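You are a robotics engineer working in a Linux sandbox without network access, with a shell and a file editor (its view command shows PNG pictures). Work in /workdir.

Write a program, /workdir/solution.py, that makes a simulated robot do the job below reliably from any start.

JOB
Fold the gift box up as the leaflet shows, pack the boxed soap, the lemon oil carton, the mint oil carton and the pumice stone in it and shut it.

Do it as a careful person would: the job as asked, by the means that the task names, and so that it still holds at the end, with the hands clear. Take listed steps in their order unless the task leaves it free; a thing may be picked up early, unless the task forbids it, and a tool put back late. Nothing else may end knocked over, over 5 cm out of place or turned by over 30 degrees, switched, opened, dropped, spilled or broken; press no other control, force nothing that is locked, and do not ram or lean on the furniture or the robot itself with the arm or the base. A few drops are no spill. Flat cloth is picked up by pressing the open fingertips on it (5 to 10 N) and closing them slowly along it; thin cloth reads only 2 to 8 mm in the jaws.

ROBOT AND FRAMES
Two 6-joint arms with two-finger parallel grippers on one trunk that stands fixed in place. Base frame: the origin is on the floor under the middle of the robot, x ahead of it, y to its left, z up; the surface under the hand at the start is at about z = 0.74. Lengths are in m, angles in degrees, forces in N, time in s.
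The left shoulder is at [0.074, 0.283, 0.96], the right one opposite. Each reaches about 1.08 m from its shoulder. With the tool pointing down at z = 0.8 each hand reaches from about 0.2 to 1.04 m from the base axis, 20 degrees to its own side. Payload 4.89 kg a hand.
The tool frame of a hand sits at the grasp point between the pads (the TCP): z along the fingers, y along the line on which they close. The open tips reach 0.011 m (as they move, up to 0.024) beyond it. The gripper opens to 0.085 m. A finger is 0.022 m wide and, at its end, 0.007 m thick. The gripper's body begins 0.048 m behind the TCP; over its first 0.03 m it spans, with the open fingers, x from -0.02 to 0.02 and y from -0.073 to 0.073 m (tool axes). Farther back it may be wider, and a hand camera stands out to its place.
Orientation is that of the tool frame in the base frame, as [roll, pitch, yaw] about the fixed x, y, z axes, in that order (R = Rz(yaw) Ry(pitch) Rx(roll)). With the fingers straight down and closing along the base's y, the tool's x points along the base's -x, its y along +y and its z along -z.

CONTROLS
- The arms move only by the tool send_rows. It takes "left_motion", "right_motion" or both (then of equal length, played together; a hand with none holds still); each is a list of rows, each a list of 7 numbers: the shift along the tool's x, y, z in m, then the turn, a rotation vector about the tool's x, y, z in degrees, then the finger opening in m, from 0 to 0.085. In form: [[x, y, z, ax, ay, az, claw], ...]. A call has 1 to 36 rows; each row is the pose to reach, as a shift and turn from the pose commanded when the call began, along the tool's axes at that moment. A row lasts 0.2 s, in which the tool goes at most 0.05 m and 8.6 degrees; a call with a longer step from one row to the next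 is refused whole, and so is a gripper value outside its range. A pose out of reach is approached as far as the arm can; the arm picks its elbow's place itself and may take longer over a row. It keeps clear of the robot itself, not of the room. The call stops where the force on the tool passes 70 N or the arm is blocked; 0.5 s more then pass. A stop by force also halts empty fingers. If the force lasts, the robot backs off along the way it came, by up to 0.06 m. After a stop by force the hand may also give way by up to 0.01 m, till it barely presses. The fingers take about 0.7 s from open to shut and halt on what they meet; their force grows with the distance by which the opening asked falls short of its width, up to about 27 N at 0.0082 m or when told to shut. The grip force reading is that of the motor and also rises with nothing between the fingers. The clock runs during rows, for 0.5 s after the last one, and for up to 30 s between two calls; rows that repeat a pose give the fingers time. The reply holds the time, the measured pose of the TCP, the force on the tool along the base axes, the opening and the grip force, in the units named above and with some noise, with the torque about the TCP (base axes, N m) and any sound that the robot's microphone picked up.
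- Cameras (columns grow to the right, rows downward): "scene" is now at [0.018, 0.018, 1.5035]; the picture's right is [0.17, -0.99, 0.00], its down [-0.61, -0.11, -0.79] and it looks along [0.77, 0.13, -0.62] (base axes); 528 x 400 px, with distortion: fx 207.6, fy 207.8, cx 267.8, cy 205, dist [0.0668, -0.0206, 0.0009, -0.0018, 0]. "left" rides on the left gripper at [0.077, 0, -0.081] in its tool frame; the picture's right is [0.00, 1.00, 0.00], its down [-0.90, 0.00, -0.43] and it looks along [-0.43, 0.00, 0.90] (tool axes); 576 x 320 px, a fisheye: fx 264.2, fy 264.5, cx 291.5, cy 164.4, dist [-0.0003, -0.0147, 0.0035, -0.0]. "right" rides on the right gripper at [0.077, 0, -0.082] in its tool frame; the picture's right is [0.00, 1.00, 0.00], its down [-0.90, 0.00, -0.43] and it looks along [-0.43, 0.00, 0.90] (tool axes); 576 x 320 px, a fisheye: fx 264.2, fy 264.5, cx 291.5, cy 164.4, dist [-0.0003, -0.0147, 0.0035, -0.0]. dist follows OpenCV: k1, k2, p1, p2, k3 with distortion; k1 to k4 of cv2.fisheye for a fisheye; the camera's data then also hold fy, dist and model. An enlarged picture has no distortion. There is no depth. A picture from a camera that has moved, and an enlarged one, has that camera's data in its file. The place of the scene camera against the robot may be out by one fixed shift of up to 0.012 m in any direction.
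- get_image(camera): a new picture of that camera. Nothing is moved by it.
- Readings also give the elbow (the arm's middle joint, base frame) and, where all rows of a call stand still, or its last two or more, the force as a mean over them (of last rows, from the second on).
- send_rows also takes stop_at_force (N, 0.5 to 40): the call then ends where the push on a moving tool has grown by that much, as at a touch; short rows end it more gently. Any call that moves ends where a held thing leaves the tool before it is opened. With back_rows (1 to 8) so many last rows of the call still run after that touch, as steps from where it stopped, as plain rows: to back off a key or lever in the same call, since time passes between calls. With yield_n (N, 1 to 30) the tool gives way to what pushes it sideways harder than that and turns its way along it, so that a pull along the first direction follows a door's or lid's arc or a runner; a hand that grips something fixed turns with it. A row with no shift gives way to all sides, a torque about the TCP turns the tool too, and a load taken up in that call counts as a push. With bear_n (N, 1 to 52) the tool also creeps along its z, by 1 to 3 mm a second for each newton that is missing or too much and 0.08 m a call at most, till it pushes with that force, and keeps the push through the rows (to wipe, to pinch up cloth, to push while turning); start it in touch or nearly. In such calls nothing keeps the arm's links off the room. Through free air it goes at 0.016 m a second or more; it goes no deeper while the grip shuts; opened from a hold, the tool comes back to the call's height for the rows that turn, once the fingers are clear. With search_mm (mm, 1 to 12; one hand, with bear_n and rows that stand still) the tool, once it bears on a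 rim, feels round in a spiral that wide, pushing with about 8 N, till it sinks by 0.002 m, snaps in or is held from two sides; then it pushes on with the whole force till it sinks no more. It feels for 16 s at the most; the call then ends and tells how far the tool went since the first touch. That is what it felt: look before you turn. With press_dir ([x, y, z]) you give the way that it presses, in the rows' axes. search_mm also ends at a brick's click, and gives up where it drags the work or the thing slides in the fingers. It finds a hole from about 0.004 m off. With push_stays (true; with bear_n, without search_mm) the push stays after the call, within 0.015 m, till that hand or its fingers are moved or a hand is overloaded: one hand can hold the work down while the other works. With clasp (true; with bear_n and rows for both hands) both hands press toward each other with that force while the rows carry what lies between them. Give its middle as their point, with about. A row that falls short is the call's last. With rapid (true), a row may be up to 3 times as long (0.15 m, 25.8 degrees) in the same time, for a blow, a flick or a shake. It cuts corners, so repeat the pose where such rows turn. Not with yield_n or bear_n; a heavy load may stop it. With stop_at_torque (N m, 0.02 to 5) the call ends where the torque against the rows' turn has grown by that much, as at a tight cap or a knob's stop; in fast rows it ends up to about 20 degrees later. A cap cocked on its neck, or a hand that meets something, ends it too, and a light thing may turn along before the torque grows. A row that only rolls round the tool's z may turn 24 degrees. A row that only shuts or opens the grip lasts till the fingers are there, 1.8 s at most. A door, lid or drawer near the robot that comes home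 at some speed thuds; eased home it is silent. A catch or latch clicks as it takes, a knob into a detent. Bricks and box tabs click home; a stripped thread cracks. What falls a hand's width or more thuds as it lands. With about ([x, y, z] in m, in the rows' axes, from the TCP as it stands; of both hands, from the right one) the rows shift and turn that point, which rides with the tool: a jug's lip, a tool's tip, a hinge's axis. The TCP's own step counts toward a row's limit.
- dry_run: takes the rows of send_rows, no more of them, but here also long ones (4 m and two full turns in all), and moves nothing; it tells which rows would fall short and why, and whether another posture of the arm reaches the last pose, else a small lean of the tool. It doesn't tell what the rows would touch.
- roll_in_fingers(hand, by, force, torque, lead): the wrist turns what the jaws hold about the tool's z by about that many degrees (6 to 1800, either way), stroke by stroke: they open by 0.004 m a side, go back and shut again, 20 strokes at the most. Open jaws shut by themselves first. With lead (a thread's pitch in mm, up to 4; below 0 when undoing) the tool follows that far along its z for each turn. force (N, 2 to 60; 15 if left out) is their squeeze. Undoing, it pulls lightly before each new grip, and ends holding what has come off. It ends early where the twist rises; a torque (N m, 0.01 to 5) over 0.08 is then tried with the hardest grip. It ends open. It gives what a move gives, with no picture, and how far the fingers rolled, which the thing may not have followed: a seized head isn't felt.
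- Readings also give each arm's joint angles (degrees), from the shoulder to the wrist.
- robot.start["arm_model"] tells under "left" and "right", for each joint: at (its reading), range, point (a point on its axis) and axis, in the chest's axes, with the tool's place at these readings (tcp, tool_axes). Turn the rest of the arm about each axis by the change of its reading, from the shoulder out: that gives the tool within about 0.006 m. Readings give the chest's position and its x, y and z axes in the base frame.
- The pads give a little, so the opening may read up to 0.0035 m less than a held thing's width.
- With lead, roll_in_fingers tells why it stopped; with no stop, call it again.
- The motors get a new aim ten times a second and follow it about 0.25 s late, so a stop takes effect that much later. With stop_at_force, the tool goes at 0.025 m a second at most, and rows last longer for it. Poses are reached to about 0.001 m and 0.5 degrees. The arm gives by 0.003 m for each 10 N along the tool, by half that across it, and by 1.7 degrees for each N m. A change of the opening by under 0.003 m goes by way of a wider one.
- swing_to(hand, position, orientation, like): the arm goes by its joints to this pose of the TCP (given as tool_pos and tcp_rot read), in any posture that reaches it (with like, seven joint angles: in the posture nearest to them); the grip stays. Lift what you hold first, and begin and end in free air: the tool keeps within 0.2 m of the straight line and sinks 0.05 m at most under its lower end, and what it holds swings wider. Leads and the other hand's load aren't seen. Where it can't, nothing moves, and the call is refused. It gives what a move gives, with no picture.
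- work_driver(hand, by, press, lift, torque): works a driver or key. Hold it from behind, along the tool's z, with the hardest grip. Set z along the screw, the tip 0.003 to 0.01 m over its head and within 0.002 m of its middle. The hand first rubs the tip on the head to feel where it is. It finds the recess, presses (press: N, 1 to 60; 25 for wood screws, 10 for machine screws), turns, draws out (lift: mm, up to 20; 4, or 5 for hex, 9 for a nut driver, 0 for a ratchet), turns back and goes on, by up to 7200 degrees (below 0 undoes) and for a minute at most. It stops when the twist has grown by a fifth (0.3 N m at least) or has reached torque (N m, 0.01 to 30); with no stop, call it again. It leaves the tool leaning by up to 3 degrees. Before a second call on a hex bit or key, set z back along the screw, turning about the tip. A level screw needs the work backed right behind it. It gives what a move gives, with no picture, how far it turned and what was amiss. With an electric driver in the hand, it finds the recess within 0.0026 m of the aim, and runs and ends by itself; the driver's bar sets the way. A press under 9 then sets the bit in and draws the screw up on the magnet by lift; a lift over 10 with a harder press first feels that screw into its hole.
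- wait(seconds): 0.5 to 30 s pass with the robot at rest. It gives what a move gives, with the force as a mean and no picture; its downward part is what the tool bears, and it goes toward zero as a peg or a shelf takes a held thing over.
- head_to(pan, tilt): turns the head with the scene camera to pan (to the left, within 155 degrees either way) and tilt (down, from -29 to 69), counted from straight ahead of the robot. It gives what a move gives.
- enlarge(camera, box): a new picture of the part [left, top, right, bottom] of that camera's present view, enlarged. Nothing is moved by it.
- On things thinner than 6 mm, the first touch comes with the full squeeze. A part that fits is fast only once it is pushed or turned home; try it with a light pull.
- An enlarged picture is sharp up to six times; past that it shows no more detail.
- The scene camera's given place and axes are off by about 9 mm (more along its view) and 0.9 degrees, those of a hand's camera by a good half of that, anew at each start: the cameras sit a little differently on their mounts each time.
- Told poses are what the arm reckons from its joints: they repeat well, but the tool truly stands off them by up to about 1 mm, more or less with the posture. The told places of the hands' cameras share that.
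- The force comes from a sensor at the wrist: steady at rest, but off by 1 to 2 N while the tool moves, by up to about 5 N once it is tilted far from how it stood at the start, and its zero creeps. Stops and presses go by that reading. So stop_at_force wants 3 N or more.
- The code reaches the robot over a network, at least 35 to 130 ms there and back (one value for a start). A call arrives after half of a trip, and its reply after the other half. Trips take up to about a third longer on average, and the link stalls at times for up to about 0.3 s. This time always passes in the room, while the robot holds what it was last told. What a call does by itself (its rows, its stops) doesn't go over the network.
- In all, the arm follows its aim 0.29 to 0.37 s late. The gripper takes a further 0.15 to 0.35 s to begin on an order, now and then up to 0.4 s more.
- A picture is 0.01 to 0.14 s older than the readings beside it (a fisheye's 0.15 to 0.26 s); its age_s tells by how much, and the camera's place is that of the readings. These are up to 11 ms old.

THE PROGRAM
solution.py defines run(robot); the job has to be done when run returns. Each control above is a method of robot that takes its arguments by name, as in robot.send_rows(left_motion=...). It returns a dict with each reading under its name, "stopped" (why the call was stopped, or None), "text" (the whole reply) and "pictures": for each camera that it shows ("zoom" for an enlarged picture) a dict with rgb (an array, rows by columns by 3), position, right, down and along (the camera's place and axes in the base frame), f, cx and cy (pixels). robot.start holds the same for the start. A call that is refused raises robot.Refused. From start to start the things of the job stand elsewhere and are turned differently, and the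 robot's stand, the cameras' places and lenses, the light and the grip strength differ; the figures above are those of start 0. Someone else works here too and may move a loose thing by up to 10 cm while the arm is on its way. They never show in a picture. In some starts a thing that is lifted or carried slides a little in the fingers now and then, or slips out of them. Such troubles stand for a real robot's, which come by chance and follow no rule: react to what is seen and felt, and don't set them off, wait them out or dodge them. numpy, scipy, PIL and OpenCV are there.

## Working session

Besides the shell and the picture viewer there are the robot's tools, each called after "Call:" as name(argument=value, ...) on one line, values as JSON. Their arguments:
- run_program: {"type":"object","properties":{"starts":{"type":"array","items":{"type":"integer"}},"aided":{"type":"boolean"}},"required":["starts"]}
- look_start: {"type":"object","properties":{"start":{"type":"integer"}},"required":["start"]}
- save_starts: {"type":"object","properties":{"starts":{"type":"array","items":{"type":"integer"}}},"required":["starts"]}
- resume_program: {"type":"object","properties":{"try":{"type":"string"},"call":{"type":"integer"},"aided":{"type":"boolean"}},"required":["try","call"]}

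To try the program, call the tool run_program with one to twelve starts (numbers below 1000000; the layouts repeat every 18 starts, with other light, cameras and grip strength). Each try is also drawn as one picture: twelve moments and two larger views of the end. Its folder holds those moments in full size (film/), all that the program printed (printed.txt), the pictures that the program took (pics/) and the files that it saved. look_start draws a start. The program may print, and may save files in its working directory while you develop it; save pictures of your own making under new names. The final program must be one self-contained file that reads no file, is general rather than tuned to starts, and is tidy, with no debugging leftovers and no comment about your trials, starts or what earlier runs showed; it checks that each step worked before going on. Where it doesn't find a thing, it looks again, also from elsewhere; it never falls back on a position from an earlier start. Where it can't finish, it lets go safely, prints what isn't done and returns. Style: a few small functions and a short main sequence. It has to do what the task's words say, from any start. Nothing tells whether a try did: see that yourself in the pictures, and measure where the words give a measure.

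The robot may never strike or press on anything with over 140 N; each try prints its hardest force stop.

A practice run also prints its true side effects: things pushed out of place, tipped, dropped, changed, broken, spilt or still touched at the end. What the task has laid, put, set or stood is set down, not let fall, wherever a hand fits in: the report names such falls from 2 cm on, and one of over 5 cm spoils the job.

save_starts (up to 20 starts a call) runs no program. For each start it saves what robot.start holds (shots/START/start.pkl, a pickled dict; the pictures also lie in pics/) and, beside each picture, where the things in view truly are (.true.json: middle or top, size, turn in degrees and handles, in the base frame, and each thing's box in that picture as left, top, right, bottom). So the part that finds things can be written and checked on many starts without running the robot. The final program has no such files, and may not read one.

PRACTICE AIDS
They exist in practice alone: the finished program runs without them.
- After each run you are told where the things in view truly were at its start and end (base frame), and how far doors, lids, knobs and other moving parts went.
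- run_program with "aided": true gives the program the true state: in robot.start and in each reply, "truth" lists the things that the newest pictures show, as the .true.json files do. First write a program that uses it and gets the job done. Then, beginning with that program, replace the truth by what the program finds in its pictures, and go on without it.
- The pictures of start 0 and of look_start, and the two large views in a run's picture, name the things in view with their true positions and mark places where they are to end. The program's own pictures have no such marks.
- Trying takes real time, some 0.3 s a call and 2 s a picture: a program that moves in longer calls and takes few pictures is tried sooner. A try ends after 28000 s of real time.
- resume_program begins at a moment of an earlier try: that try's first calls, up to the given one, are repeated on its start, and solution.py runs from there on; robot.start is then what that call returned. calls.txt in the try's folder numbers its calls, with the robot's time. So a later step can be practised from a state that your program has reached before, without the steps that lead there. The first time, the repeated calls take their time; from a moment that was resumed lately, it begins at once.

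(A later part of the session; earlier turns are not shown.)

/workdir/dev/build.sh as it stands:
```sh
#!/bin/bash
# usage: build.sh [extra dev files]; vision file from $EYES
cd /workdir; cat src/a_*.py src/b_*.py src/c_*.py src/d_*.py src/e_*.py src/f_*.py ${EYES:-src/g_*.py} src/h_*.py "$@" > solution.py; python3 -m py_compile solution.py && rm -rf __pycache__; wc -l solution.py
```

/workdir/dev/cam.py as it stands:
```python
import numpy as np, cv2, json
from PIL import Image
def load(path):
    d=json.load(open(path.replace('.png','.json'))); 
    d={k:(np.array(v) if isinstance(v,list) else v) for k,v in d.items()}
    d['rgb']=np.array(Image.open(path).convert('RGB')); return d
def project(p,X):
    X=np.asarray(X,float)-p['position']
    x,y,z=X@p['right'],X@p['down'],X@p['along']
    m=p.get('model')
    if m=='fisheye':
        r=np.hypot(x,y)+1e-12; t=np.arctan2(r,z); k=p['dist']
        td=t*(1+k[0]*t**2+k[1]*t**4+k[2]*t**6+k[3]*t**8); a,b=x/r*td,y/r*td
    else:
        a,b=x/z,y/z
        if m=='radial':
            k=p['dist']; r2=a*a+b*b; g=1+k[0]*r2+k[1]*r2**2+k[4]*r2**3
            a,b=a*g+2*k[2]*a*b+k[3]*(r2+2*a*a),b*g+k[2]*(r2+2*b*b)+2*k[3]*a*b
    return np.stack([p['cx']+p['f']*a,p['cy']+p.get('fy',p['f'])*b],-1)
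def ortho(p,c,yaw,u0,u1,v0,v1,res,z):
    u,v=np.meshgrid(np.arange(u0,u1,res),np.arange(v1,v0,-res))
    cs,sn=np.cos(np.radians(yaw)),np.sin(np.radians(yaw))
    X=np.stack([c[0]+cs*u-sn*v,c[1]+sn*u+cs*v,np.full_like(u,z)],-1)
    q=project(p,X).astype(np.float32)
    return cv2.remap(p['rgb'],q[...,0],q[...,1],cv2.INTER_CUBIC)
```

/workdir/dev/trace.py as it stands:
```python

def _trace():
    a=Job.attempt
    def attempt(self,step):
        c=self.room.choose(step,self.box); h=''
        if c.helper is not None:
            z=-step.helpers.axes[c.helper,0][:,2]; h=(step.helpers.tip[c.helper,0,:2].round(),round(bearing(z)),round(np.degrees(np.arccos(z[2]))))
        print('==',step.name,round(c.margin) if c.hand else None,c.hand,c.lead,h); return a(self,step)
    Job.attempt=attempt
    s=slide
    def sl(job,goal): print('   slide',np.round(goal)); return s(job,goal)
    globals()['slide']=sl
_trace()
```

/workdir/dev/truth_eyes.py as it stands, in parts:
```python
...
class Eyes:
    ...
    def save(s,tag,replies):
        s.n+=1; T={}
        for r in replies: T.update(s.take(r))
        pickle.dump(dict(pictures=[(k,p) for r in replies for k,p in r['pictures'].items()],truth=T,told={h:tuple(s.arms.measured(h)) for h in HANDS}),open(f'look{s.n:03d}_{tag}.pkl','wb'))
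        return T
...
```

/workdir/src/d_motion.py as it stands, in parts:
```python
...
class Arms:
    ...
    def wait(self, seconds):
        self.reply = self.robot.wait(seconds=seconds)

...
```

Call:
run_program(starts=[13], aided=true)

```text
start 13: the program ran to its end; ended at 1386 s after 531 calls; force stops 0; side effects: none; picture: runs/044_start13/film.png
truly, at the start (base frame, m): gift box middle [0.739, 0.205, 0.741], turned -79.0 degrees; boxed soap middle [0.951, -0.003, 0.762], turned -88.0 degrees; gift box inside top [0.74, 0.205, 0.743], turned -79.0 degrees; lemon oil carton middle [0.837, 0.001, 0.764], turned -8.0 degrees; mint oil carton middle [0.833, -0.094, 0.764], turned 3.0 degrees; pumice stone middle [0.948, -0.113, 0.76], turned -12.0 degrees; gift box inner wall middle [0.599, 0.178, 0.741], turned to -0.0 degrees (shut 90.0, open 0.0); gift box wall top middle [0.623, 0.183, 0.741], turned to -0.0 degrees (shut 90.0, open 0.0); gift box left front ear middle [0.624, 0.298, 0.741], turned to -0.0 degrees (shut 90.0, open 0.0); goods board middle [0.89, -0.051, 0.744], turned -92.0 degrees; gift box front wall middle [0.647, 0.187, 0.741], turned to -0.0 degrees (shut 90.0, open 0.0); gift box right front ear middle [0.666, 0.076, 0.741], turned to -0.0 degrees (shut 90.0, open 0.0); gift box right side middle [0.76, 0.094, 0.741], turned to 0.0 degrees (shut 90.0, open 0.0); gift box left side middle [0.717, 0.316, 0.741], turned to 0.0 degrees (shut 90.0, open 0.0); gift box right back ear middle [0.851, 0.111, 0.741], turned to 0.0 degrees (shut 90.0, open 0.0)
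truly, at the end (base frame, m): gift box middle [0.671, 0.369, 0.741], turned -128.0 degrees; boxed soap middle [0.951, -0.003, 0.762], turned -88.0 degrees; gift box inside top [0.673, 0.368, 0.743], turned -128.0 degrees; lemon oil carton middle [0.837, 0.001, 0.764], turned -8.0 degrees; mint oil carton middle [0.833, -0.094, 0.764], turned 3.0 degrees; pumice stone middle [0.948, -0.113, 0.76], turned -12.0 degrees; gift box right lid wing middle [0.752, 0.174, 0.742], turned to 0.2 degrees (shut 90.0, open 0.0); gift box right back ear middle [0.674, 0.223, 0.742], turned to 0.3 degrees (shut 90.0, open 0.0); gift box inner wall middle [0.559, 0.457, 0.742], turned to -0.0 degrees (shut 90.0, open 0.0); gift box wall top middle [0.579, 0.442, 0.742], turned to -0.0 degrees (shut 90.0, open 0.0); goods board middle [0.89, -0.051, 0.744], turned -92.0 degrees; gift box right front ear middle [0.527, 0.339, 0.742], turned to 0.3 degrees (shut 90.0, open 0.0); gift box front wall middle [0.598, 0.427, 0.742], turned to 0.0 degrees (shut 90.0, open 0.0); gift box right side middle [0.601, 0.28, 0.742], turned to 0.2 degrees (shut 90.0, open 0.0); gift box left front ear middle [0.657, 0.504, 0.762], turned to -5.5 degrees (shut 90.0, open 0.0); gift box lid middle [0.814, 0.257, 0.741], turned to -0.0 degrees (shut 90.0, open 0.0)
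truly, parts that move: gift box inner wall turns from 90 (shut) to 0 (open) degrees: -0 at the start, -0 to -0 on the way, -0 at the end; gift box wall top turns from 90 (shut) to 0 (open) degrees: -0 at the start, -0 to -0 on the way, -0 at the end; gift box left front ear turns from 90 (shut) to 0 (open) degrees: -0 at the start, -20.4 to -0 on the way, -5.5 at the end; gift box front wall turns from 90 (shut) to 0 (open) degrees: -0 at the start, -0 to 0.2 on the way, 0 at the end; gift box right front ear turns from 90 (shut) to 0 (open) degrees: -0 at the start, -0 to 0.4 on the way, 0.3 at the end; gift box right side turns from 90 (shut) to 0 (open) degrees: 0 at the start, 0 to 0.2 on the way, 0.2 at the end; gift box left side turns from 90 (shut) to 0 (open) degrees: 0 at the start, 0 to 143.7 on the way, 81.4 at the end; gift box right back ear turns from 90 (shut) to 0 (open) degrees: 0 at the start, 0 to 0.4 on the way, 0.3 at the end
 [ 680.  375. -150.]
t=837 look33 [ 668.  363. -120.] ls=82 lfe=-6 lbe=-6 
   slide [ 680.  375. -150.]
t=863 look34 [ 669.  364. -121.] ls=82 lfe=-6 lbe=-6 
   slide [ 680.  375. -150.]
t=888 look35 [ 668.  364. -121.] ls=82 lfe=-6 lbe=-6 
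   slide [ 680.  375. -150.]
t=914 look36 [ 669.  365. -122.] ls=82 lfe=-6 lbe=-6 
   slide [ 680.  375. -150.]
t=940 look37 [ 668.  365. -122.] ls=82 lfe=-6 lbe=-6 
   slide [ 680.  375. -150.]
t=966 look38 [ 669.  365. -122.] ls=82 lfe=-6 lbe=-6 
   slide [ 680.  375. -150.]
t=990 look39 [ 668.  366. -123.] ls=82 lfe=-6 lbe=-6 
   slide [ 680.  375. -150.]
t=1015 look40 [ 669.  366. -123.] ls=82 lfe=-6 lbe=-6 
   slide [ 680.  375. -150.]
t=1041 look41 [ 669.  366. -123.] ls=82 lfe=-6 lbe=-6 
   slide [ 680.  375. -150.]
t=1065 look42 [ 669.  366. -124.] ls=82 lfe=-6 lbe=-6 
== fold the right side None None None 
fold the right side: it is out of reach
t=1067 look43 [ 669.  366. -124.] ls=82 lfe=-6 lbe=-6 
   slide [ 680.  375. -150.]
t=1113 look44 [ 670.  367. -124.] ls=82 lfe=-6 lbe=-6 
   slide [ 680.  375. -150.]
t=1137 look45 [ 671.  367. -125.] ls=82 lfe=-6 lbe=-6 
   slide [ 680.  375. -150.]
t=1162 look46 [ 670.  367. -125.] ls=82 lfe=-6 lbe=-6 
   slide [ 680.  375. -150.]
t=1185 look47 [ 671.  367. -126.] ls=82 lfe=-6 lbe=-6 
   slide [ 680.  375. -150.]
t=1210 look48 [ 671.  368. -126.] ls=82 lfe=-6 lbe=-6 
   slide [ 680.  375. -150.]
t=1235 look49 [ 671.  368. -126.] ls=82 lfe=-6 lbe=-6 
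   slide [ 680.  375. -150.]
t=1260 look50 [ 670.  368. -126.] ls=82 lfe=-6 lbe=-6 
   slide [ 680.  375. -150.]
t=1285 look51 [ 671.  368. -127.] ls=82 lfe=-6 lbe=-6 
   slide [ 680.  375. -150.]
t=1309 look52 [ 671.  369. -127.] ls=82 lfe=-6 lbe=-6 
   slide [ 680.  375. -150.]
t=1334 look53 [ 671.  369. -128.] ls=82 lfe=-6 lbe=-6 
   slide [ 680.  375. -150.]
t=1358 look54 [ 672.  369. -128.] ls=82 lfe=-6 lbe=-6 
   slide [ 680.  375. -150.]
t=1383 look55 [ 671.  369. -128.] ls=82 lfe=-6 lbe=-6 
== fold the right side None None None 
fold the right side: it is out of reach
t=1385 look56 [ 671.  369. -128.] ls=82 lfe=-6 lbe=-6 
Stopped: could not fold the right side.  Not done: fold the right side, fold the right front ear, fold the right back ear, fold the left front ear, fold the left back ear, fold the front, roll the inner wall in, fold the left wing, fold the right wing, fold the flap, raise the back wall, pack the boxed soap, pack the lemon oil carton, pack the mint oil carton, pack the pumice stone, shut the box
```

```bash
cd /workdir; head -50 runs/044_start13/printed.txt; ls runs/044_start13 | head; head -40 runs/044_start13/calls.txt | cut -c1-200
```

```text
t=12 look2 [739. 205. -79.]  
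== fold the left side 30 left 0 (array([0., 0.]), 0, 28)
t=21 look3 [739. 205. -79.]  
t=56 look4 [740. 202. -79.] ls=82 lfe=-6 lbe=-6 
   slide [ 700.  350. -135.]
t=104 look5 [708. 292. -93.] ls=82 lfe=-6 lbe=-6 
   slide [ 680.  375. -165.]
t=131 look6 [ 682.  315. -100.] ls=82 lfe=-6 lbe=-6 
   slide [ 680.  375. -150.]
t=159 look7 [ 668.  339. -105.] ls=82 lfe=-6 lbe=-6 
   slide [ 680.  375. -150.]
t=187 look8 [ 664.  345. -107.] ls=82 lfe=-6 lbe=-6 
   slide [ 680.  375. -150.]
t=213 look9 [ 662.  349. -108.] ls=82 lfe=-6 lbe=-6 
   slide [ 680.  375. -150.]
t=241 look10 [ 663.  350. -109.] ls=82 lfe=-6 lbe=-6 
   slide [ 680.  350. -180.]
t=268 look11 [ 664.  351. -110.] ls=82 lfe=-6 lbe=-6 
   slide [ 680.  350. -180.]
t=296 look12 [ 665.  351. -111.] ls=82 lfe=-6 lbe=-6 
   slide [ 680.  350. -180.]
t=324 look13 [ 667.  352. -112.] ls=82 lfe=-6 lbe=-6 
   slide [ 680.  350. -180.]
t=352 look14 [ 668.  352. -112.] ls=82 lfe=-6 lbe=-6 
   slide [ 680.  350. -180.]
t=380 look15 [ 668.  352. -113.] ls=82 lfe=-6 lbe=-6 
   slide [ 680.  375. -150.]
t=406 look16 [ 666.  354. -114.] ls=82 lfe=-6 lbe=-6 
== fold the right side None None None 
fold the right side: it is out of reach
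t=409 look17 [ 666.  354. -114.] ls=82 lfe=-6 lbe=-6 
   slide [ 680.  375. -150.]
t=453 look18 [ 666.  354. -114.] ls=82 lfe=-6 lbe=-6 
   slide [ 680.  375. -150.]
t=479 look19 [ 665.  355. -115.] ls=82 lfe=-6 lbe=-6 
   slide [ 680.  375. -150.]
t=506 look20 [ 665.  355. -115.] ls=82 lfe=-6 lbe=-6 
   slide [ 680.  375. -150.]
t=532 look21 [ 664.  356. -115.] ls=82 lfe=-6 lbe=-6 
   slide [ 680.  375. -150.]
t=559 look22 [ 664.  357. -116.] ls=82 lfe=-6 lbe=-6 
   slide [ 680.  375. -150.]
t=583 look23 [ 665.  358. -116.] ls=82 lfe=-6 lbe=-6 
   slide [ 680.  375. -150.]
t=609 look24 [ 665.  359. -117.] ls=82 lfe=-6 lbe=-6 
   slide [ 680.  375. -150.]
t=635 look25 [ 665.  359. -117.] ls=82 lfe=-6 lbe=-6 
   slide [ 680.  375. -150.]
t=660 look26 [ 665.  360. -118.] ls=82 lfe=-6 lbe=-6 
   slide [ 680.  375. -150.]
calls.txt
film
film.png
look001_survey.pkl
look002_box.pkl
look003_box.pkl
look004_box.pkl
look005_box.pkl
look006_box.pkl
look007_box.pkl
1 2.5 s send_rows
2 5.8 s send_rows
3 5.9 s get_image
4 8.4 s send_rows
5 12.0 s send_rows
6 12.1 s enlarge
7 12.2 s get_image
8 12.3 s get_image
9 15.6 s send_rows
10 18.9 s send_rows
11 20.7 s send_rows
12 20.8 s enlarge
13 20.9 s get_image
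14 24.3 s send_rows
15 25.9 s send_rows
16 27.5 s send_rows
17 29.4 s send_rows
18 31.1 s send_rows
19 33.8 s send_rows
20 36.7 s send_rows
21 39.9 s send_rows
22 45.6 s send_rows
23 48.2 s send_rows
24 50.9 s send_rows
25 52.6 s send_rows
26 55.5 s send_rows
27 55.6 s enlarge
28 55.7 s get_image
29 55.9 s get_image
30 82.5 s send_rows
31 86.6 s send_rows
32 88.4 s send_rows
33 92.8 s send_rows
34 96.2 s send_rows
35 97.3 s send_rows
36 99.0 s send_rows
37 103.8 s send_rows
38 103.9 s enlarge
39 104.0 s get_image
40 104.1 s get_image
```

View /workdir/runs/044_start13/film.png

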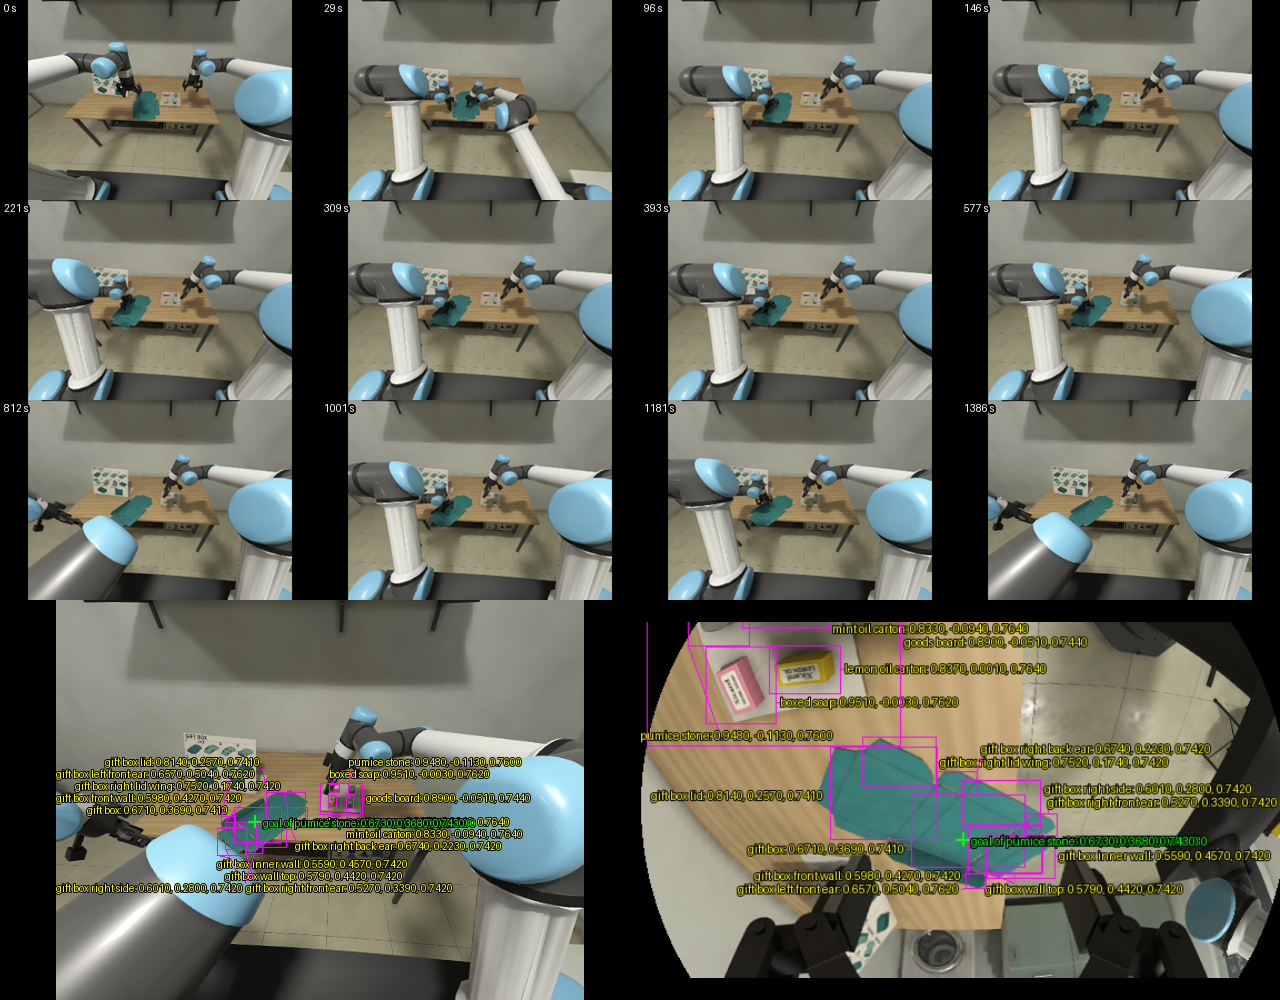

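```bash
cd /workdir/runs/044_start13; ls -l --time-style=full-iso look00[1-9]* look056* printed.txt film.png | awk '{print $7,$9}'; ls film pics | head -30; sed -n 40,70p calls.txt
```

```text
00:00:00.000000000 film.png
17:27:50.109545288 look001_survey.pkl
17:28:02.805100730 look002_box.pkl
17:28:21.509127415 look003_box.pkl
17:30:00.823457895 look004_box.pkl
17:31:40.200819384 look005_box.pkl
17:32:30.925757426 look006_box.pkl
17:33:24.010138755 look007_box.pkl
17:34:15.440133539 look008_box.pkl
17:35:07.918885841 look009_box.pkl
18:07:48.410018671 look056_box.pkl
18:07:48.410018671 printed.txt
film:
00_0s.png
01_29s.png
02_96s.png
03_146s.png
04_221s.png
05_309s.png
06_393s.png
07_577s.png
08_812s.png
09_1001s.png
10_1181s.png
11_1386s.png

pics:
000_left.json
000_left.png
000_right.json
000_right.png
000_scene.json
000_scene.png
004_scene.json
004_scene.png
008_zoom.json
008_zoom.png
009_left.json
009_left.png
010_right.json
010_right.png
015_zoom.json
40 104.1 s get_image
41 111.1 s send_rows
42 114.5 s send_rows
43 116.2 s send_rows
44 123.5 s send_rows
45 124.6 s send_rows
46 126.4 s send_rows
47 130.9 s send_rows
48 131.0 s enlarge
49 131.1 s get_image
50 131.2 s get_image
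51 138.6 s send_rows
52 141.9 s send_rows
53 143.7 s send_rows
54 146.2 s send_rows
55 151.5 s send_rows
56 152.6 s send_rows
57 154.3 s send_rows
58 158.9 s send_rows
59 159.0 s enlarge
60 159.1 s get_image
61 159.3 s get_image
62 166.4 s send_rows
63 169.7 s send_rows
64 172.5 s send_rows
65 179.2 s send_rows
66 180.3 s send_rows
67 182.1 s send_rows
68 186.6 s send_rows
69 186.8 s enlarge
70 186.9 s get_image
```

```bash
cd /workdir
cat > solution.py <<'E'
import time, os, numpy as np
def now():
    open('tick','w').write('x'); return os.stat('tick').st_mtime
def run(robot):
    def T(tag,f):
        a=now(); w=time.time(); r=f(); print(tag,'real %.2f'%(now()-a),'%.2f'%(time.time()-w),'t',r['t'] if isinstance(r,dict) else '', 'at %.1f'%(now()%1000))
    up=[[0,0,-.002*i,0,0,0,.085] for i in range(1,26)]; dn=[[0,0,.002*i,0,0,0,.085] for i in range(1,26)]
    T('rows25',lambda:robot.send_rows(left_motion=up))
    T('rows25',lambda:robot.send_rows(left_motion=dn))
    T('rows1',lambda:robot.send_rows(left_motion=up[:1]))
    T('wait5',lambda:robot.wait(seconds=5))
    T('img',lambda:robot.get_image(camera='scene'))
    T('img',lambda:robot.get_image(camera='left'))
    T('zoom',lambda:robot.enlarge(camera='scene',box=[200,150,332,250]))
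    def cpu():
        c=time.process_time()
        while time.process_time()-c<3: pass
    T('cpu3',cpu)
    T('rows1',lambda:robot.send_rows(left_motion=up[:1]))
    print(os.cpu_count(),os.environ.get('OMP_NUM_THREADS'))
E
uptime
```

```text
 18:10:18 up  9:25,  0 users,  load average: 0.01, 0.05, 0.01
```

Call:
run_program(starts=[13,3,9,0], aided=true)

```text
start 13: the program crashed; ended at 18 s after 5 calls; force stops 0; side effects: none; picture: runs/045_start13/film.png
truly, at the start (base frame, m): gift box middle [0.739, 0.205, 0.741], turned -79.0 degrees; boxed soap middle [0.951, -0.003, 0.762], turned -88.0 degrees; gift box inside top [0.74, 0.205, 0.743], turned -79.0 degrees; lemon oil carton middle [0.837, 0.001, 0.764], turned -8.0 degrees; mint oil carton middle [0.833, -0.094, 0.764], turned 3.0 degrees; pumice stone middle [0.948, -0.113, 0.76], turned -12.0 degrees; gift box inner wall middle [0.599, 0.178, 0.741], turned to -0.0 degrees (shut 90.0, open 0.0); gift box wall top middle [0.623, 0.183, 0.741], turned to -0.0 degrees (shut 90.0, open 0.0); gift box left front ear middle [0.624, 0.298, 0.741], turned to -0.0 degrees (shut 90.0, open 0.0); goods board middle [0.89, -0.051, 0.744], turned -92.0 degrees; gift box front wall middle [0.647, 0.187, 0.741], turned to -0.0 degrees (shut 90.0, open 0.0); gift box right front ear middle [0.666, 0.076, 0.741], turned to -0.0 degrees (shut 90.0, open 0.0); gift box right side middle [0.76, 0.094, 0.741], turned to 0.0 degrees (shut 90.0, open 0.0); gift box left side middle [0.717, 0.316, 0.741], turned to 0.0 degrees (shut 90.0, open 0.0); gift box right back ear middle [0.851, 0.111, 0.741], turned to 0.0 degrees (shut 90.0, open 0.0)
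truly, at the end (base frame, m): gift box middle [0.739, 0.205, 0.741], turned -79.0 degrees; boxed soap middle [0.951, -0.003, 0.762], turned -88.0 degrees; gift box inside top [0.74, 0.205, 0.743], turned -79.0 degrees; lemon oil carton middle [0.837, 0.001, 0.764], turned -8.0 degrees; mint oil carton middle [0.833, -0.094, 0.764], turned 3.0 degrees; pumice stone middle [0.948, -0.113, 0.76], turned -12.0 degrees; gift box inner wall middle [0.599, 0.178, 0.741], turned to -0.0 degrees (shut 90.0, open 0.0); gift box wall top middle [0.623, 0.183, 0.741], turned to -0.0 degrees (shut 90.0, open 0.0); gift box left front ear middle [0.624, 0.298, 0.741], turned to -0.0 degrees (shut 90.0, open 0.0); goods board middle [0.89, -0.051, 0.744], turned -92.0 degrees; gift box front wall middle [0.647, 0.187, 0.741], turned to -0.0 degrees (shut 90.0, open 0.0); gift box right front ear middle [0.666, 0.076, 0.741], turned to -0.0 degrees (shut 90.0, open 0.0); gift box right side middle [0.76, 0.094, 0.741], turned to 0.0 degrees (shut 90.0, open 0.0); gift box left side middle [0.717, 0.316, 0.741], turned to 0.0 degrees (shut 90.0, open 0.0); gift box right back ear middle [0.851, 0.111, 0.741], turned to 0.0 degrees (shut 90.0, open 0.0)
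truly, parts that move: gift box inner wall turns from 90 (shut) to 0 (open) degrees: -0 at the start, -0 to -0 on the way, -0 at the end; gift box wall top turns from 90 (shut) to 0 (open) degrees: -0 at the start, -0 to -0 on the way, -0 at the end; gift box left front ear turns from 90 (shut) to 0 (open) degrees: -0 at the start, -0 to -0 on the way, -0 at the end; gift box front wall turns from 90 (shut) to 0 (open) degrees: -0 at the start, -0 to -0 on the way, -0 at the end; gift box right front ear turns from 90 (shut) to 0 (open) degrees: -0 at the start, -0 to -0 on the way, -0 at the end; gift box right side turns from 90 (shut) to 0 (open) degrees: 0 at the start, 0 to 0 on the way, 0 at the end; gift box left side turns from 90 (shut) to 0 (open) degrees: 0 at the start, 0 to 0 on the way, 0 at the end; gift box right back ear turns from 90 (shut) to 0 (open) degrees: 0 at the start, 0 to 0 on the way, 0 at the end
rows25 real 6.11 6.11 t 5.7 at 462.9
rows25 real 5.79 5.79 t 11.5 at 468.7
rows1 real 1.72 1.72 t 12.4 at 470.4
wait5 real 5.71 5.71 t 18.0 at 476.1
Traceback (most recent call last):
  File "solution.py", line 12, in run
    T('img',lambda:robot.get_image(camera='scene'))
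    ~^^^^^^^^^^^^^^^^^^^^^^^^^^^^^^^^^^^^^^^^^^^^^^
  File "solution.py", line 6, in T
    a=now(); w=time.time(); r=f(); print(tag,'real %.2f'%(now()-a),'%.2f'%(time.time()-w),'t',r['t'] if isinstance(r,dict) else '', 'at %.1f'%(now()%1000))
                                                                                              ~^^^^^
KeyError: 't'

start 3: the program crashed; ended at 18 s after 5 calls; force stops 0; side effects: none; picture: runs/045_start3/film.png
truly, at the start (base frame, m): gift box middle [0.826, 0.244, 0.741], turned 27.0 degrees; boxed soap middle [0.876, -0.166, 0.762], turned 161.0 degrees; gift box inside top [0.826, 0.245, 0.743], turned 27.0 degrees; lemon oil carton middle [0.922, -0.06, 0.764], turned -119.0 degrees; mint oil carton middle [0.835, -0.023, 0.764], turned -108.0 degrees; pumice stone middle [0.775, -0.122, 0.76], turned -123.0 degrees; gift box left back ear middle [0.684, 0.276, 0.741], turned to 0.0 degrees (shut 90.0, open 0.0); gift box left lid wing middle [0.652, 0.362, 0.741], turned to 0.0 degrees (shut 90.0, open 0.0); gift box left side middle [0.725, 0.193, 0.741], turned to 0.0 degrees (shut 90.0, open 0.0); gift box left front ear middle [0.768, 0.108, 0.741], turned to -0.0 degrees (shut 90.0, open 0.0); gift box back wall middle [0.785, 0.327, 0.741], turned to -0.0 degrees (shut 90.0, open 0.0); gift box lid middle [0.745, 0.406, 0.741], turned to -0.0 degrees (shut 90.0, open 0.0); goods board middle [0.854, -0.091, 0.744], turned 157.0 degrees; gift box lid flap middle [0.707, 0.48, 0.741], turned to 0.0 degrees (shut 90.0, open 0.0); gift box front wall middle [0.868, 0.16, 0.741], turned to -0.0 degrees (shut 90.0, open 0.0)
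truly, at the end (base frame, m): gift box middle [0.826, 0.244, 0.741], turned 27.0 degrees; boxed soap middle [0.876, -0.166, 0.762], turned 161.0 degrees; gift box inside top [0.826, 0.245, 0.743], turned 27.0 degrees; lemon oil carton middle [0.922, -0.06, 0.764], turned -119.0 degrees; mint oil carton middle [0.835, -0.023, 0.764], turned -108.0 degrees; pumice stone middle [0.775, -0.122, 0.76], turned -123.0 degrees; gift box left back ear middle [0.684, 0.276, 0.741], turned to 0.0 degrees (shut 90.0, open 0.0); gift box left lid wing middle [0.652, 0.362, 0.741], turned to 0.0 degrees (shut 90.0, open 0.0); gift box left side middle [0.725, 0.193, 0.741], turned to 0.0 degrees (shut 90.0, open 0.0); gift box left front ear middle [0.768, 0.108, 0.741], turned to -0.0 degrees (shut 90.0, open 0.0); gift box back wall middle [0.785, 0.327, 0.741], turned to -0.0 degrees (shut 90.0, open 0.0); gift box lid middle [0.745, 0.406, 0.741], turned to -0.0 degrees (shut 90.0, open 0.0); goods board middle [0.854, -0.091, 0.744], turned 157.0 degrees; gift box lid flap middle [0.707, 0.48, 0.741], turned to 0.0 degrees (shut 90.0, open 0.0); gift box front wall middle [0.868, 0.16, 0.741], turned to -0.0 degrees (shut 90.0, open 0.0)
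truly, parts that move: gift box left back ear turns from 90 (shut) to 0 (open) degrees: 0 at the start, 0 to 0 on the way, 0 at the end; gift box left lid wing turns from 90 (shut) to 0 (open) degrees: 0 at the start, 0 to 0 on the way, 0 at the end; gift box left side turns from 90 (shut) to 0 (open) degrees: 0 at the start, 0 to 0 on the way, 0 at the end; gift box left front ear turns from 90 (shut) to 0 (open) degrees: -0 at the start, -0 to -0 on the way, -0 at the end; gift box back wall turns from 90 (shut) to 0 (open) degrees: -0 at the start, -0 to -0 on the way, -0 at the end; gift box lid turns from 90 (shut) to 0 (open) degrees: -0 at the start, -0 to -0 on the way, -0 at the end; gift box lid flap turns from 90 (shut) to 0 (open) degrees: 0 at the start, 0 to 0 on the way, 0 at the end; gift box front wall turns from 90 (shut) to 0 (open) degrees: -0 at the start, -0 to -0 on the way, -0 at the end
rows25 real 6.42 6.42 t 5.7 at 460.1
rows25 real 6.12 6.12 t 11.3 at 466.2
rows1 real 1.51 1.51 t 12.2 at 467.7
wait5 real 5.02 5.02 t 17.7 at 472.7
Traceback (most recent call last):
  File "solution.py", line 12, in run
    T('img',lambda:robot.get_image(camera='scene'))
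    ~^^^^^^^^^^^^^^^^^^^^^^^^^^^^^^^^^^^^^^^^^^^^^^
  File "solution.py", line 6, in T
    a=now(); w=time.time(); r=f(); print(tag,'real %.2f'%(now()-a),'%.2f'%(time.time()-w),'t',r['t'] if isinstance(r,dict) else '', 'at %.1f'%(now()%1000))
                                                                                              ~^^^^^
KeyError: 't'

start 9: the program crashed; ended at 18 s after 5 calls; force stops 0; side effects: none; picture: runs/045_start9/film.png
truly, at the start (base frame, m): gift box middle [0.787, -0.351, 0.741], turned -157.0 degrees; boxed soap middle [0.537, -0.641, 0.762], turned 151.0 degrees; gift box inside top [0.788, -0.353, 0.743], turned -157.0 degrees; lemon oil carton middle [0.599, -0.544, 0.764], turned -129.0 degrees; mint oil carton middle [0.519, -0.493, 0.764], turned -118.0 degrees; pumice stone middle [0.444, -0.582, 0.76], turned -133.0 degrees; goods board middle [0.527, -0.564, 0.744], turned 147.0 degrees; gift box inner wall middle [0.731, -0.22, 0.741], turned to 0.0 degrees (shut 90.0, open 0.0); gift box right back ear middle [0.72, -0.481, 0.741], turned to 0.0 degrees (shut 90.0, open 0.0); gift box wall top middle [0.74, -0.243, 0.741], turned to -0.0 degrees (shut 90.0, open 0.0); gift box right front ear middle [0.646, -0.308, 0.741], turned to -0.0 degrees (shut 90.0, open 0.0); gift box right lid wing middle [0.765, -0.561, 0.741], turned to 0.0 degrees (shut 90.0, open 0.0); gift box right side middle [0.683, -0.396, 0.741], turned to 0.0 degrees (shut 90.0, open 0.0); gift box front wall middle [0.75, -0.265, 0.741], turned to -0.0 degrees (shut 90.0, open 0.0); gift box left front ear middle [0.853, -0.219, 0.741], turned to -0.0 degrees (shut 90.0, open 0.0); gift box back wall middle [0.824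, -0.437, 0.741], turned to -0.0 degrees (shut 90.0, open 0.0)
truly, at the end (base frame, m): gift box middle [0.787, -0.351, 0.741], turned -157.0 degrees; boxed soap middle [0.537, -0.641, 0.762], turned 151.0 degrees; gift box inside top [0.788, -0.353, 0.743], turned -157.0 degrees; lemon oil carton middle [0.599, -0.544, 0.764], turned -129.0 degrees; mint oil carton middle [0.519, -0.493, 0.764], turned -118.0 degrees; pumice stone middle [0.444, -0.582, 0.76], turned -133.0 degrees; goods board middle [0.527, -0.564, 0.744], turned 147.0 degrees; gift box inner wall middle [0.731, -0.22, 0.741], turned to 0.0 degrees (shut 90.0, open 0.0); gift box right back ear middle [0.72, -0.481, 0.741], turned to 0.0 degrees (shut 90.0, open 0.0); gift box wall top middle [0.74, -0.243, 0.741], turned to -0.0 degrees (shut 90.0, open 0.0); gift box right front ear middle [0.646, -0.308, 0.741], turned to -0.0 degrees (shut 90.0, open 0.0); gift box right lid wing middle [0.765, -0.561, 0.741], turned to 0.0 degrees (shut 90.0, open 0.0); gift box right side middle [0.683, -0.396, 0.741], turned to 0.0 degrees (shut 90.0, open 0.0); gift box front wall middle [0.75, -0.265, 0.741], turned to -0.0 degrees (shut 90.0, open 0.0); gift box left front ear middle [0.853, -0.219, 0.741], turned to -0.0 degrees (shut 90.0, open 0.0); gift box back wall middle [0.824, -0.437, 0.741], turned to -0.0 degrees (shut 90.0, open 0.0)
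truly, parts that move: gift box inner wall turns from 90 (shut) to 0 (open) degrees: 0 at the start, 0 to 0 on the way, 0 at the end; gift box right back ear turns from 90 (shut) to 0 (open) degrees: 0 at the start, 0 to 0 on the way, 0 at the end; gift box wall top turns from 90 (shut) to 0 (open) degrees: -0 at the start, -0 to -0 on the way, -0 at the end; gift box right front ear turns from 90 (shut) to 0 (open) degrees: -0 at the start, -0 to -0 on the way, -0 at the end; gift box right lid wing turns from 90 (shut) to 0 (open) degrees: 0 at the start, 0 to 0 on the way, 0 at the end; gift box right side turns from 90 (shut) to 0 (open) degrees: 0 at the start, 0 to 0 on the way, 0 at the end; gift box front wall turns from 90 (shut) to 0 (open) degrees: -0 at the start, -0 to -0 on the way, -0 at the end; gift box left front ear turns from 90 (shut) to 0 (open) degrees: -0 at the start, -0 to -0 on the way, -0 at the end
rows25 real 5.85 5.85 t 5.7 at 463.3
rows25 real 6.30 6.30 t 11.4 at 469.6
rows1 real 1.67 1.67 t 12.4 at 471.2
wait5 real 5.21 5.21 t 18.1 at 476.5
Traceback (most recent call last):
  File "solution.py", line 12, in run
    T('img',lambda:robot.get_image(camera='scene'))
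    ~^^^^^^^^^^^^^^^^^^^^^^^^^^^^^^^^^^^^^^^^^^^^^^
  File "solution.py", line 6, in T
    a=now(); w=time.time(); r=f(); print(tag,'real %.2f'%(now()-a),'%.2f'%(time.time()-w),'t',r['t'] if isinstance(r,dict) else '', 'at %.1f'%(now()%1000))
                                                                                              ~^^^^^
KeyError: 't'

start 0: the program crashed; ended at 18 s after 5 calls; force stops 0; side effects: none; picture: runs/045_start0/film.png
truly, at the start (base frame, m): gift box middle [0.773, 0.242, 0.741], turned 26.0 degrees; boxed soap middle [0.951, -0.167, 0.762], turned -170.0 degrees; gift box inside top [0.772, 0.244, 0.743], turned 26.0 degrees; lemon oil carton middle [0.938, -0.053, 0.764], turned -90.0 degrees; mint oil carton middle [0.844, -0.063, 0.764], turned -79.0 degrees; pumice stone middle [0.842, -0.179, 0.76], turned -94.0 degrees; gift box left lid wing middle [0.599, 0.362, 0.741], turned to 0.0 degrees (shut 90.0, open 0.0); gift box lid middle [0.693, 0.405, 0.741], turned to 0.0 degrees (shut 90.0, open 0.0); gift box back wall middle [0.732, 0.326, 0.741], turned to -0.0 degrees (shut 90.0, open 0.0); gift box left back ear middle [0.631, 0.275, 0.741], turned to 0.0 degrees (shut 90.0, open 0.0); gift box lid flap middle [0.656, 0.48, 0.741], turned to 0.0 degrees (shut 90.0, open 0.0); gift box left side middle [0.672, 0.192, 0.741], turned to 0.0 degrees (shut 90.0, open 0.0); gift box right lid wing middle [0.785, 0.453, 0.741], turned to 0.0 degrees (shut 90.0, open 0.0); gift box right back ear middle [0.834, 0.375, 0.741], turned to 0.0 degrees (shut 90.0, open 0.0); gift box right side middle [0.875, 0.292, 0.741], turned to 0.0 degrees (shut 90.0, open 0.0); gift box front wall middle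 [0.814, 0.158, 0.741], turned to -0.0 degrees (shut 90.0, open 0.0)
truly, at the end (base frame, m): gift box middle [0.773, 0.242, 0.741], turned 26.0 degrees; boxed soap middle [0.951, -0.167, 0.762], turned -170.0 degrees; gift box inside top [0.772, 0.244, 0.743], turned 26.0 degrees; lemon oil carton middle [0.938, -0.053, 0.764], turned -90.0 degrees; mint oil carton middle [0.844, -0.063, 0.764], turned -79.0 degrees; pumice stone middle [0.842, -0.179, 0.76], turned -94.0 degrees; gift box left lid wing middle [0.599, 0.362, 0.741], turned to 0.0 degrees (shut 90.0, open 0.0); gift box lid middle [0.693, 0.405, 0.741], turned to 0.0 degrees (shut 90.0, open 0.0); gift box back wall middle [0.732, 0.326, 0.741], turned to -0.0 degrees (shut 90.0, open 0.0); gift box left back ear middle [0.631, 0.275, 0.741], turned to 0.0 degrees (shut 90.0, open 0.0); gift box lid flap middle [0.656, 0.48, 0.741], turned to 0.0 degrees (shut 90.0, open 0.0); gift box left side middle [0.672, 0.192, 0.741], turned to 0.0 degrees (shut 90.0, open 0.0); gift box right lid wing middle [0.785, 0.453, 0.741], turned to 0.0 degrees (shut 90.0, open 0.0); gift box right back ear middle [0.834, 0.375, 0.741], turned to 0.0 degrees (shut 90.0, open 0.0); gift box right side middle [0.875, 0.292, 0.741], turned to 0.0 degrees (shut 90.0, open 0.0); gift box front wall middle [0.814, 0.158, 0.741], turned to -0.0 degrees (shut 90.0, open 0.0)
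truly, parts that move: gift box left lid wing turns from 90 (shut) to 0 (open) degrees: 0 at the start, 0 to 0 on the way, 0 at the end; gift box lid turns from 90 (shut) to 0 (open) degrees: 0 at the start, 0 to 0 on the way, 0 at the end; gift box back wall turns from 90 (shut) to 0 (open) degrees: -0 at the start, -0 to -0 on the way, -0 at the end; gift box left back ear turns from 90 (shut) to 0 (open) degrees: 0 at the start, 0 to 0 on the way, 0 at the end; gift box lid flap turns from 90 (shut) to 0 (open) degrees: 0 at the start, 0 to 0 on the way, 0 at the end; gift box left side turns from 90 (shut) to 0 (open) degrees: 0 at the start, 0 to 0 on the way, 0 at the end; gift box right lid wing turns from 90 (shut) to 0 (open) degrees: 0 at the start, 0 to 0 on the way, 0 at the end; gift box right back ear turns from 90 (shut) to 0 (open) degrees: 0 at the start, 0 to 0 on the way, 0 at the end
rows25 real 5.82 5.82 t 5.7 at 461.1
rows25 real 5.82 5.82 t 11.3 at 466.9
rows1 real 1.64 1.64 t 12.2 at 468.6
wait5 real 4.95 4.95 t 17.8 at 473.5
Traceback (most recent call last):
  File "solution.py", line 12, in run
    T('img',lambda:robot.get_image(camera='scene'))
    ~^^^^^^^^^^^^^^^^^^^^^^^^^^^^^^^^^^^^^^^^^^^^^^
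  File "solution.py", line 6, in T
    a=now(); w=time.time(); r=f(); print(tag,'real %.2f'%(now()-a),'%.2f'%(time.time()-w),'t',r['t'] if isinstance(r,dict) else '', 'at %.1f'%(now()%1000))
                                                                                              ~^^^^^
KeyError: 't'
```

```bash
cd /workdir
python3 - <<'E'
from PIL import Image
d='runs/044_start13/pics/'
import os; print(sorted(os.listdir(d))[:40])
W=Image.new('RGB',(1700,1130))
W.paste(Image.open(d+'004_scene.png').resize((1056,800),Image.BICUBIC),(0,0))
W.paste(Image.open(d+'008_zoom.png'),(1060,0))
W.paste(Image.open(d+'029_zoom.png'),(1060,400))
W.paste(Image.open(d+'009_left.png'),(0,805))
W.paste(Image.open(d+'010_right.png'),(576,805))
W.paste(Image.open(d+'030_left.png'),(1152,805))
W.save('dev/o.png')
E
cat runs/044_start13/pics/008_zoom.json
```

```text
['000_left.json', '000_left.png', '000_right.json', '000_right.png', '000_scene.json', '000_scene.png', '004_scene.json', '004_scene.png', '008_zoom.json', '008_zoom.png', '009_left.json', '009_left.png', '010_right.json', '010_right.png', '015_zoom.json', '015_zoom.png', '016_left.json', '016_left.png', '035_zoom.json', '035_zoom.png', '036_left.json', '036_left.png', '037_right.json', '037_right.png', '050_zoom.json', '050_zoom.png', '051_left.json', '051_left.png', '052_right.json', '052_right.png', '063_zoom.json', '063_zoom.png', '064_left.json', '064_left.png', '065_right.json', '065_right.png', '077_zoom.json', '077_zoom.png', '078_left.json', '078_left.png']
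{"position": [0.0143, 0.0041, 1.4941], "right": [0.0419, -0.9991, -0.0001], "down": [-0.6883, -0.0288, -0.7248], "along": [0.7242, 0.0304, -0.6889], "f": 1086.1, "cx": 441.5, "cy": 194.3, "age_s": 0.106}Traceback (most recent call last):
  File "<stdin>", line 7, in <module>
    fp = builtins.open(filename, "rb")
FileNotFoundError: [Errno 2] No such file or directory: 'runs/044_start13/pics/029_zoom.png'
```

```bash
cd /workdir; python3 - <<'E'
from PIL import Image
d='runs/044_start13/pics/'
W=Image.new('RGB',(1730,1130))
W.paste(Image.open(d+'004_scene.png').resize((1056,800),Image.BICUBIC),(0,0))
W.paste(Image.open(d+'008_zoom.png'),(1060,0))
W.paste(Image.open(d+'035_zoom.png'),(1060,400))
W.paste(Image.open(d+'009_left.png'),(0,805))
W.paste(Image.open(d+'010_right.png'),(576,805))
W.paste(Image.open(d+'036_left.png'),(1152,805))
W.save('dev/o.png'); print(Image.open(d+'008_zoom.png').size)
E
```

```text
(528, 399)
```

View /workdir/dev/o.png

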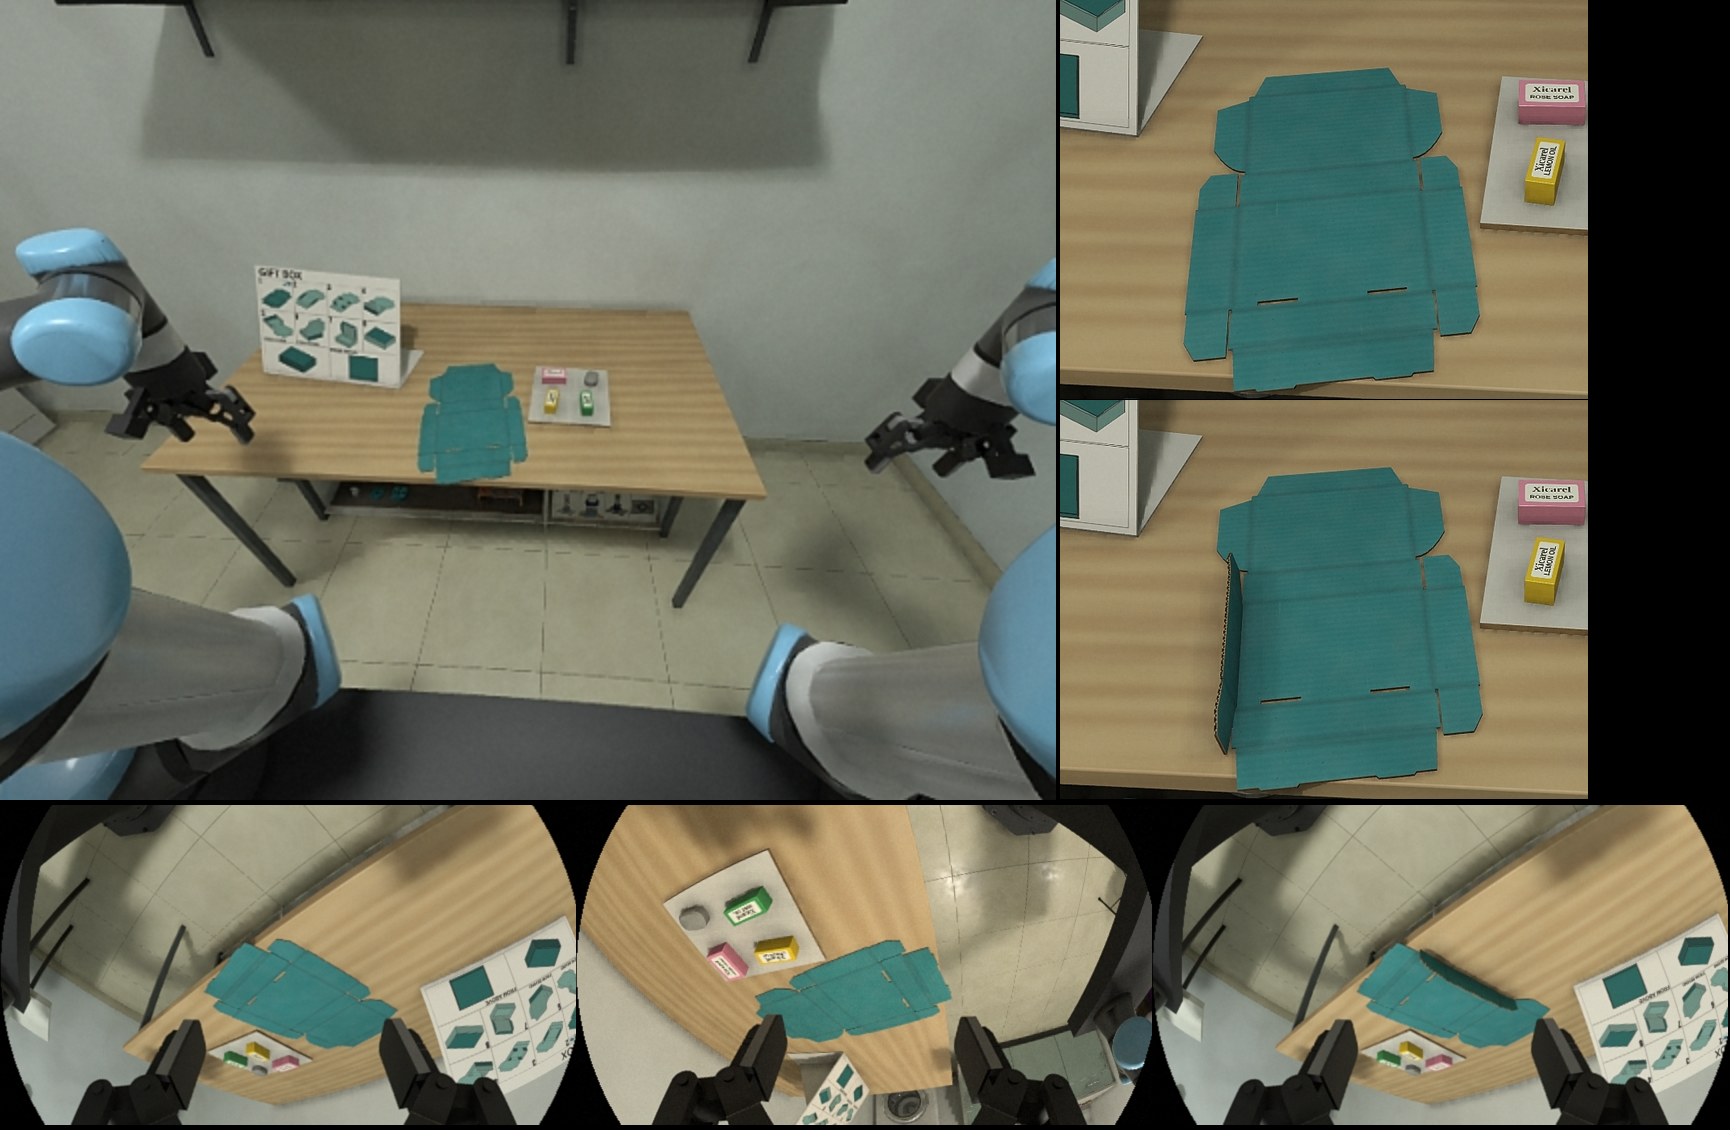

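```bash
cd /workdir; python3 - <<'E'
import sys,json; sys.path.insert(0,'dev')
from cam import *
W=Image.new('RGB',(6*290,3*330))
for i in range(18):
    p=load(f'shots/{i}/pics/000_right.png')
    T={t['name']:t for c in ('scene','left','right') for t in json.load(open(f'shots/{i}/pics/000_{c}.true.json'))['things']}
    c=np.mean([T[n]['centre'] for n in ('boxed soap','pumice stone','mint oil carton','lemon oil carton') if n in T],0)
    o=ortho(p,c,-90,-.2,.2,-.15,.15,.0014,.76)
    W.paste(Image.fromarray(o),(290*(i%6),330*(i//6)))
    s=load(f'shots/{i}/pics/000_scene.png')
    o=ortho(s,c,-90,-.5,.2,-.15,.13,.00245,.76); W.paste(Image.fromarray(o),(290*(i%6),330*(i//6)+215))
W.save('dev/o.png')
import pickle
print([pickle.load(open(f'shots/{i}/start.pkl','rb'))['head pan, tilt'] for i in range(18)])
d=pickle.load(open('runs/044_start13/look002_box.pkl','rb'))
for k,p in d['pictures']: print(k,{a:(b if a!='rgb' else b.shape) for a,b in p.items()})
E
```

```text
[[9.8, 38.3], [12.0, 47.1], [-0.5, 43.2], [2.2, 42.3], [6.9, 41.8], [-0.4, 45.4], [14.3, 34.3], [-3.8, 44.1], [6.6, 45.3], [-40.1, 36.0], [2.7, 34.0], [9.1, 33.3], [-7.4, 39.6], [2.4, 43.5], [9.4, 32.9], [8.7, 39.1], [-4.8, 34.4], [8.8, 44.5]]
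zoom {'position': array([0.0143, 0.0041, 1.4941]), 'right': array([ 4.190e-02, -9.991e-01, -1.000e-04]), 'down': array([-0.6883, -0.0288, -0.7248]), 'along': array([ 0.7242,  0.0304, -0.6889]), 'f': 1086.1, 'cx': 441.5, 'cy': 194.3, 'age_s': 0.106, 'rgb': (399, 528, 3)}
left {'position': array([0.3988, 0.5019, 1.0675]), 'right': array([0.6556, 0.7551, 0.0024]), 'down': array([ 0.5102, -0.4451,  0.736 ]), 'along': array([ 0.5568, -0.4813, -0.677 ]), 'f': 264.2, 'cx': 291.5, 'cy': 164.4, 'fy': 264.5, 'dist': array([-0.0003, -0.0147,  0.0035, -0.    ]), 'model': 'fisheye', 'age_s': 0.191, 'rgb': (320, 576, 3)}
right {'position': array([ 0.6019, -0.226 ,  1.0665]), 'right': array([-0.9528,  0.3038,  0.0014]), 'down': array([0.2062, 0.6431, 0.7375]), 'along': array([ 0.2231,  0.703 , -0.6754]), 'f': 264.2, 'cx': 291.5, 'cy': 164.4, 'fy': 264.5, 'dist': array([-0.0003, -0.0147,  0.0035, -0.    ]), 'model': 'fisheye', 'age_s': 0.239, 'rgb': (320, 576, 3)}
```

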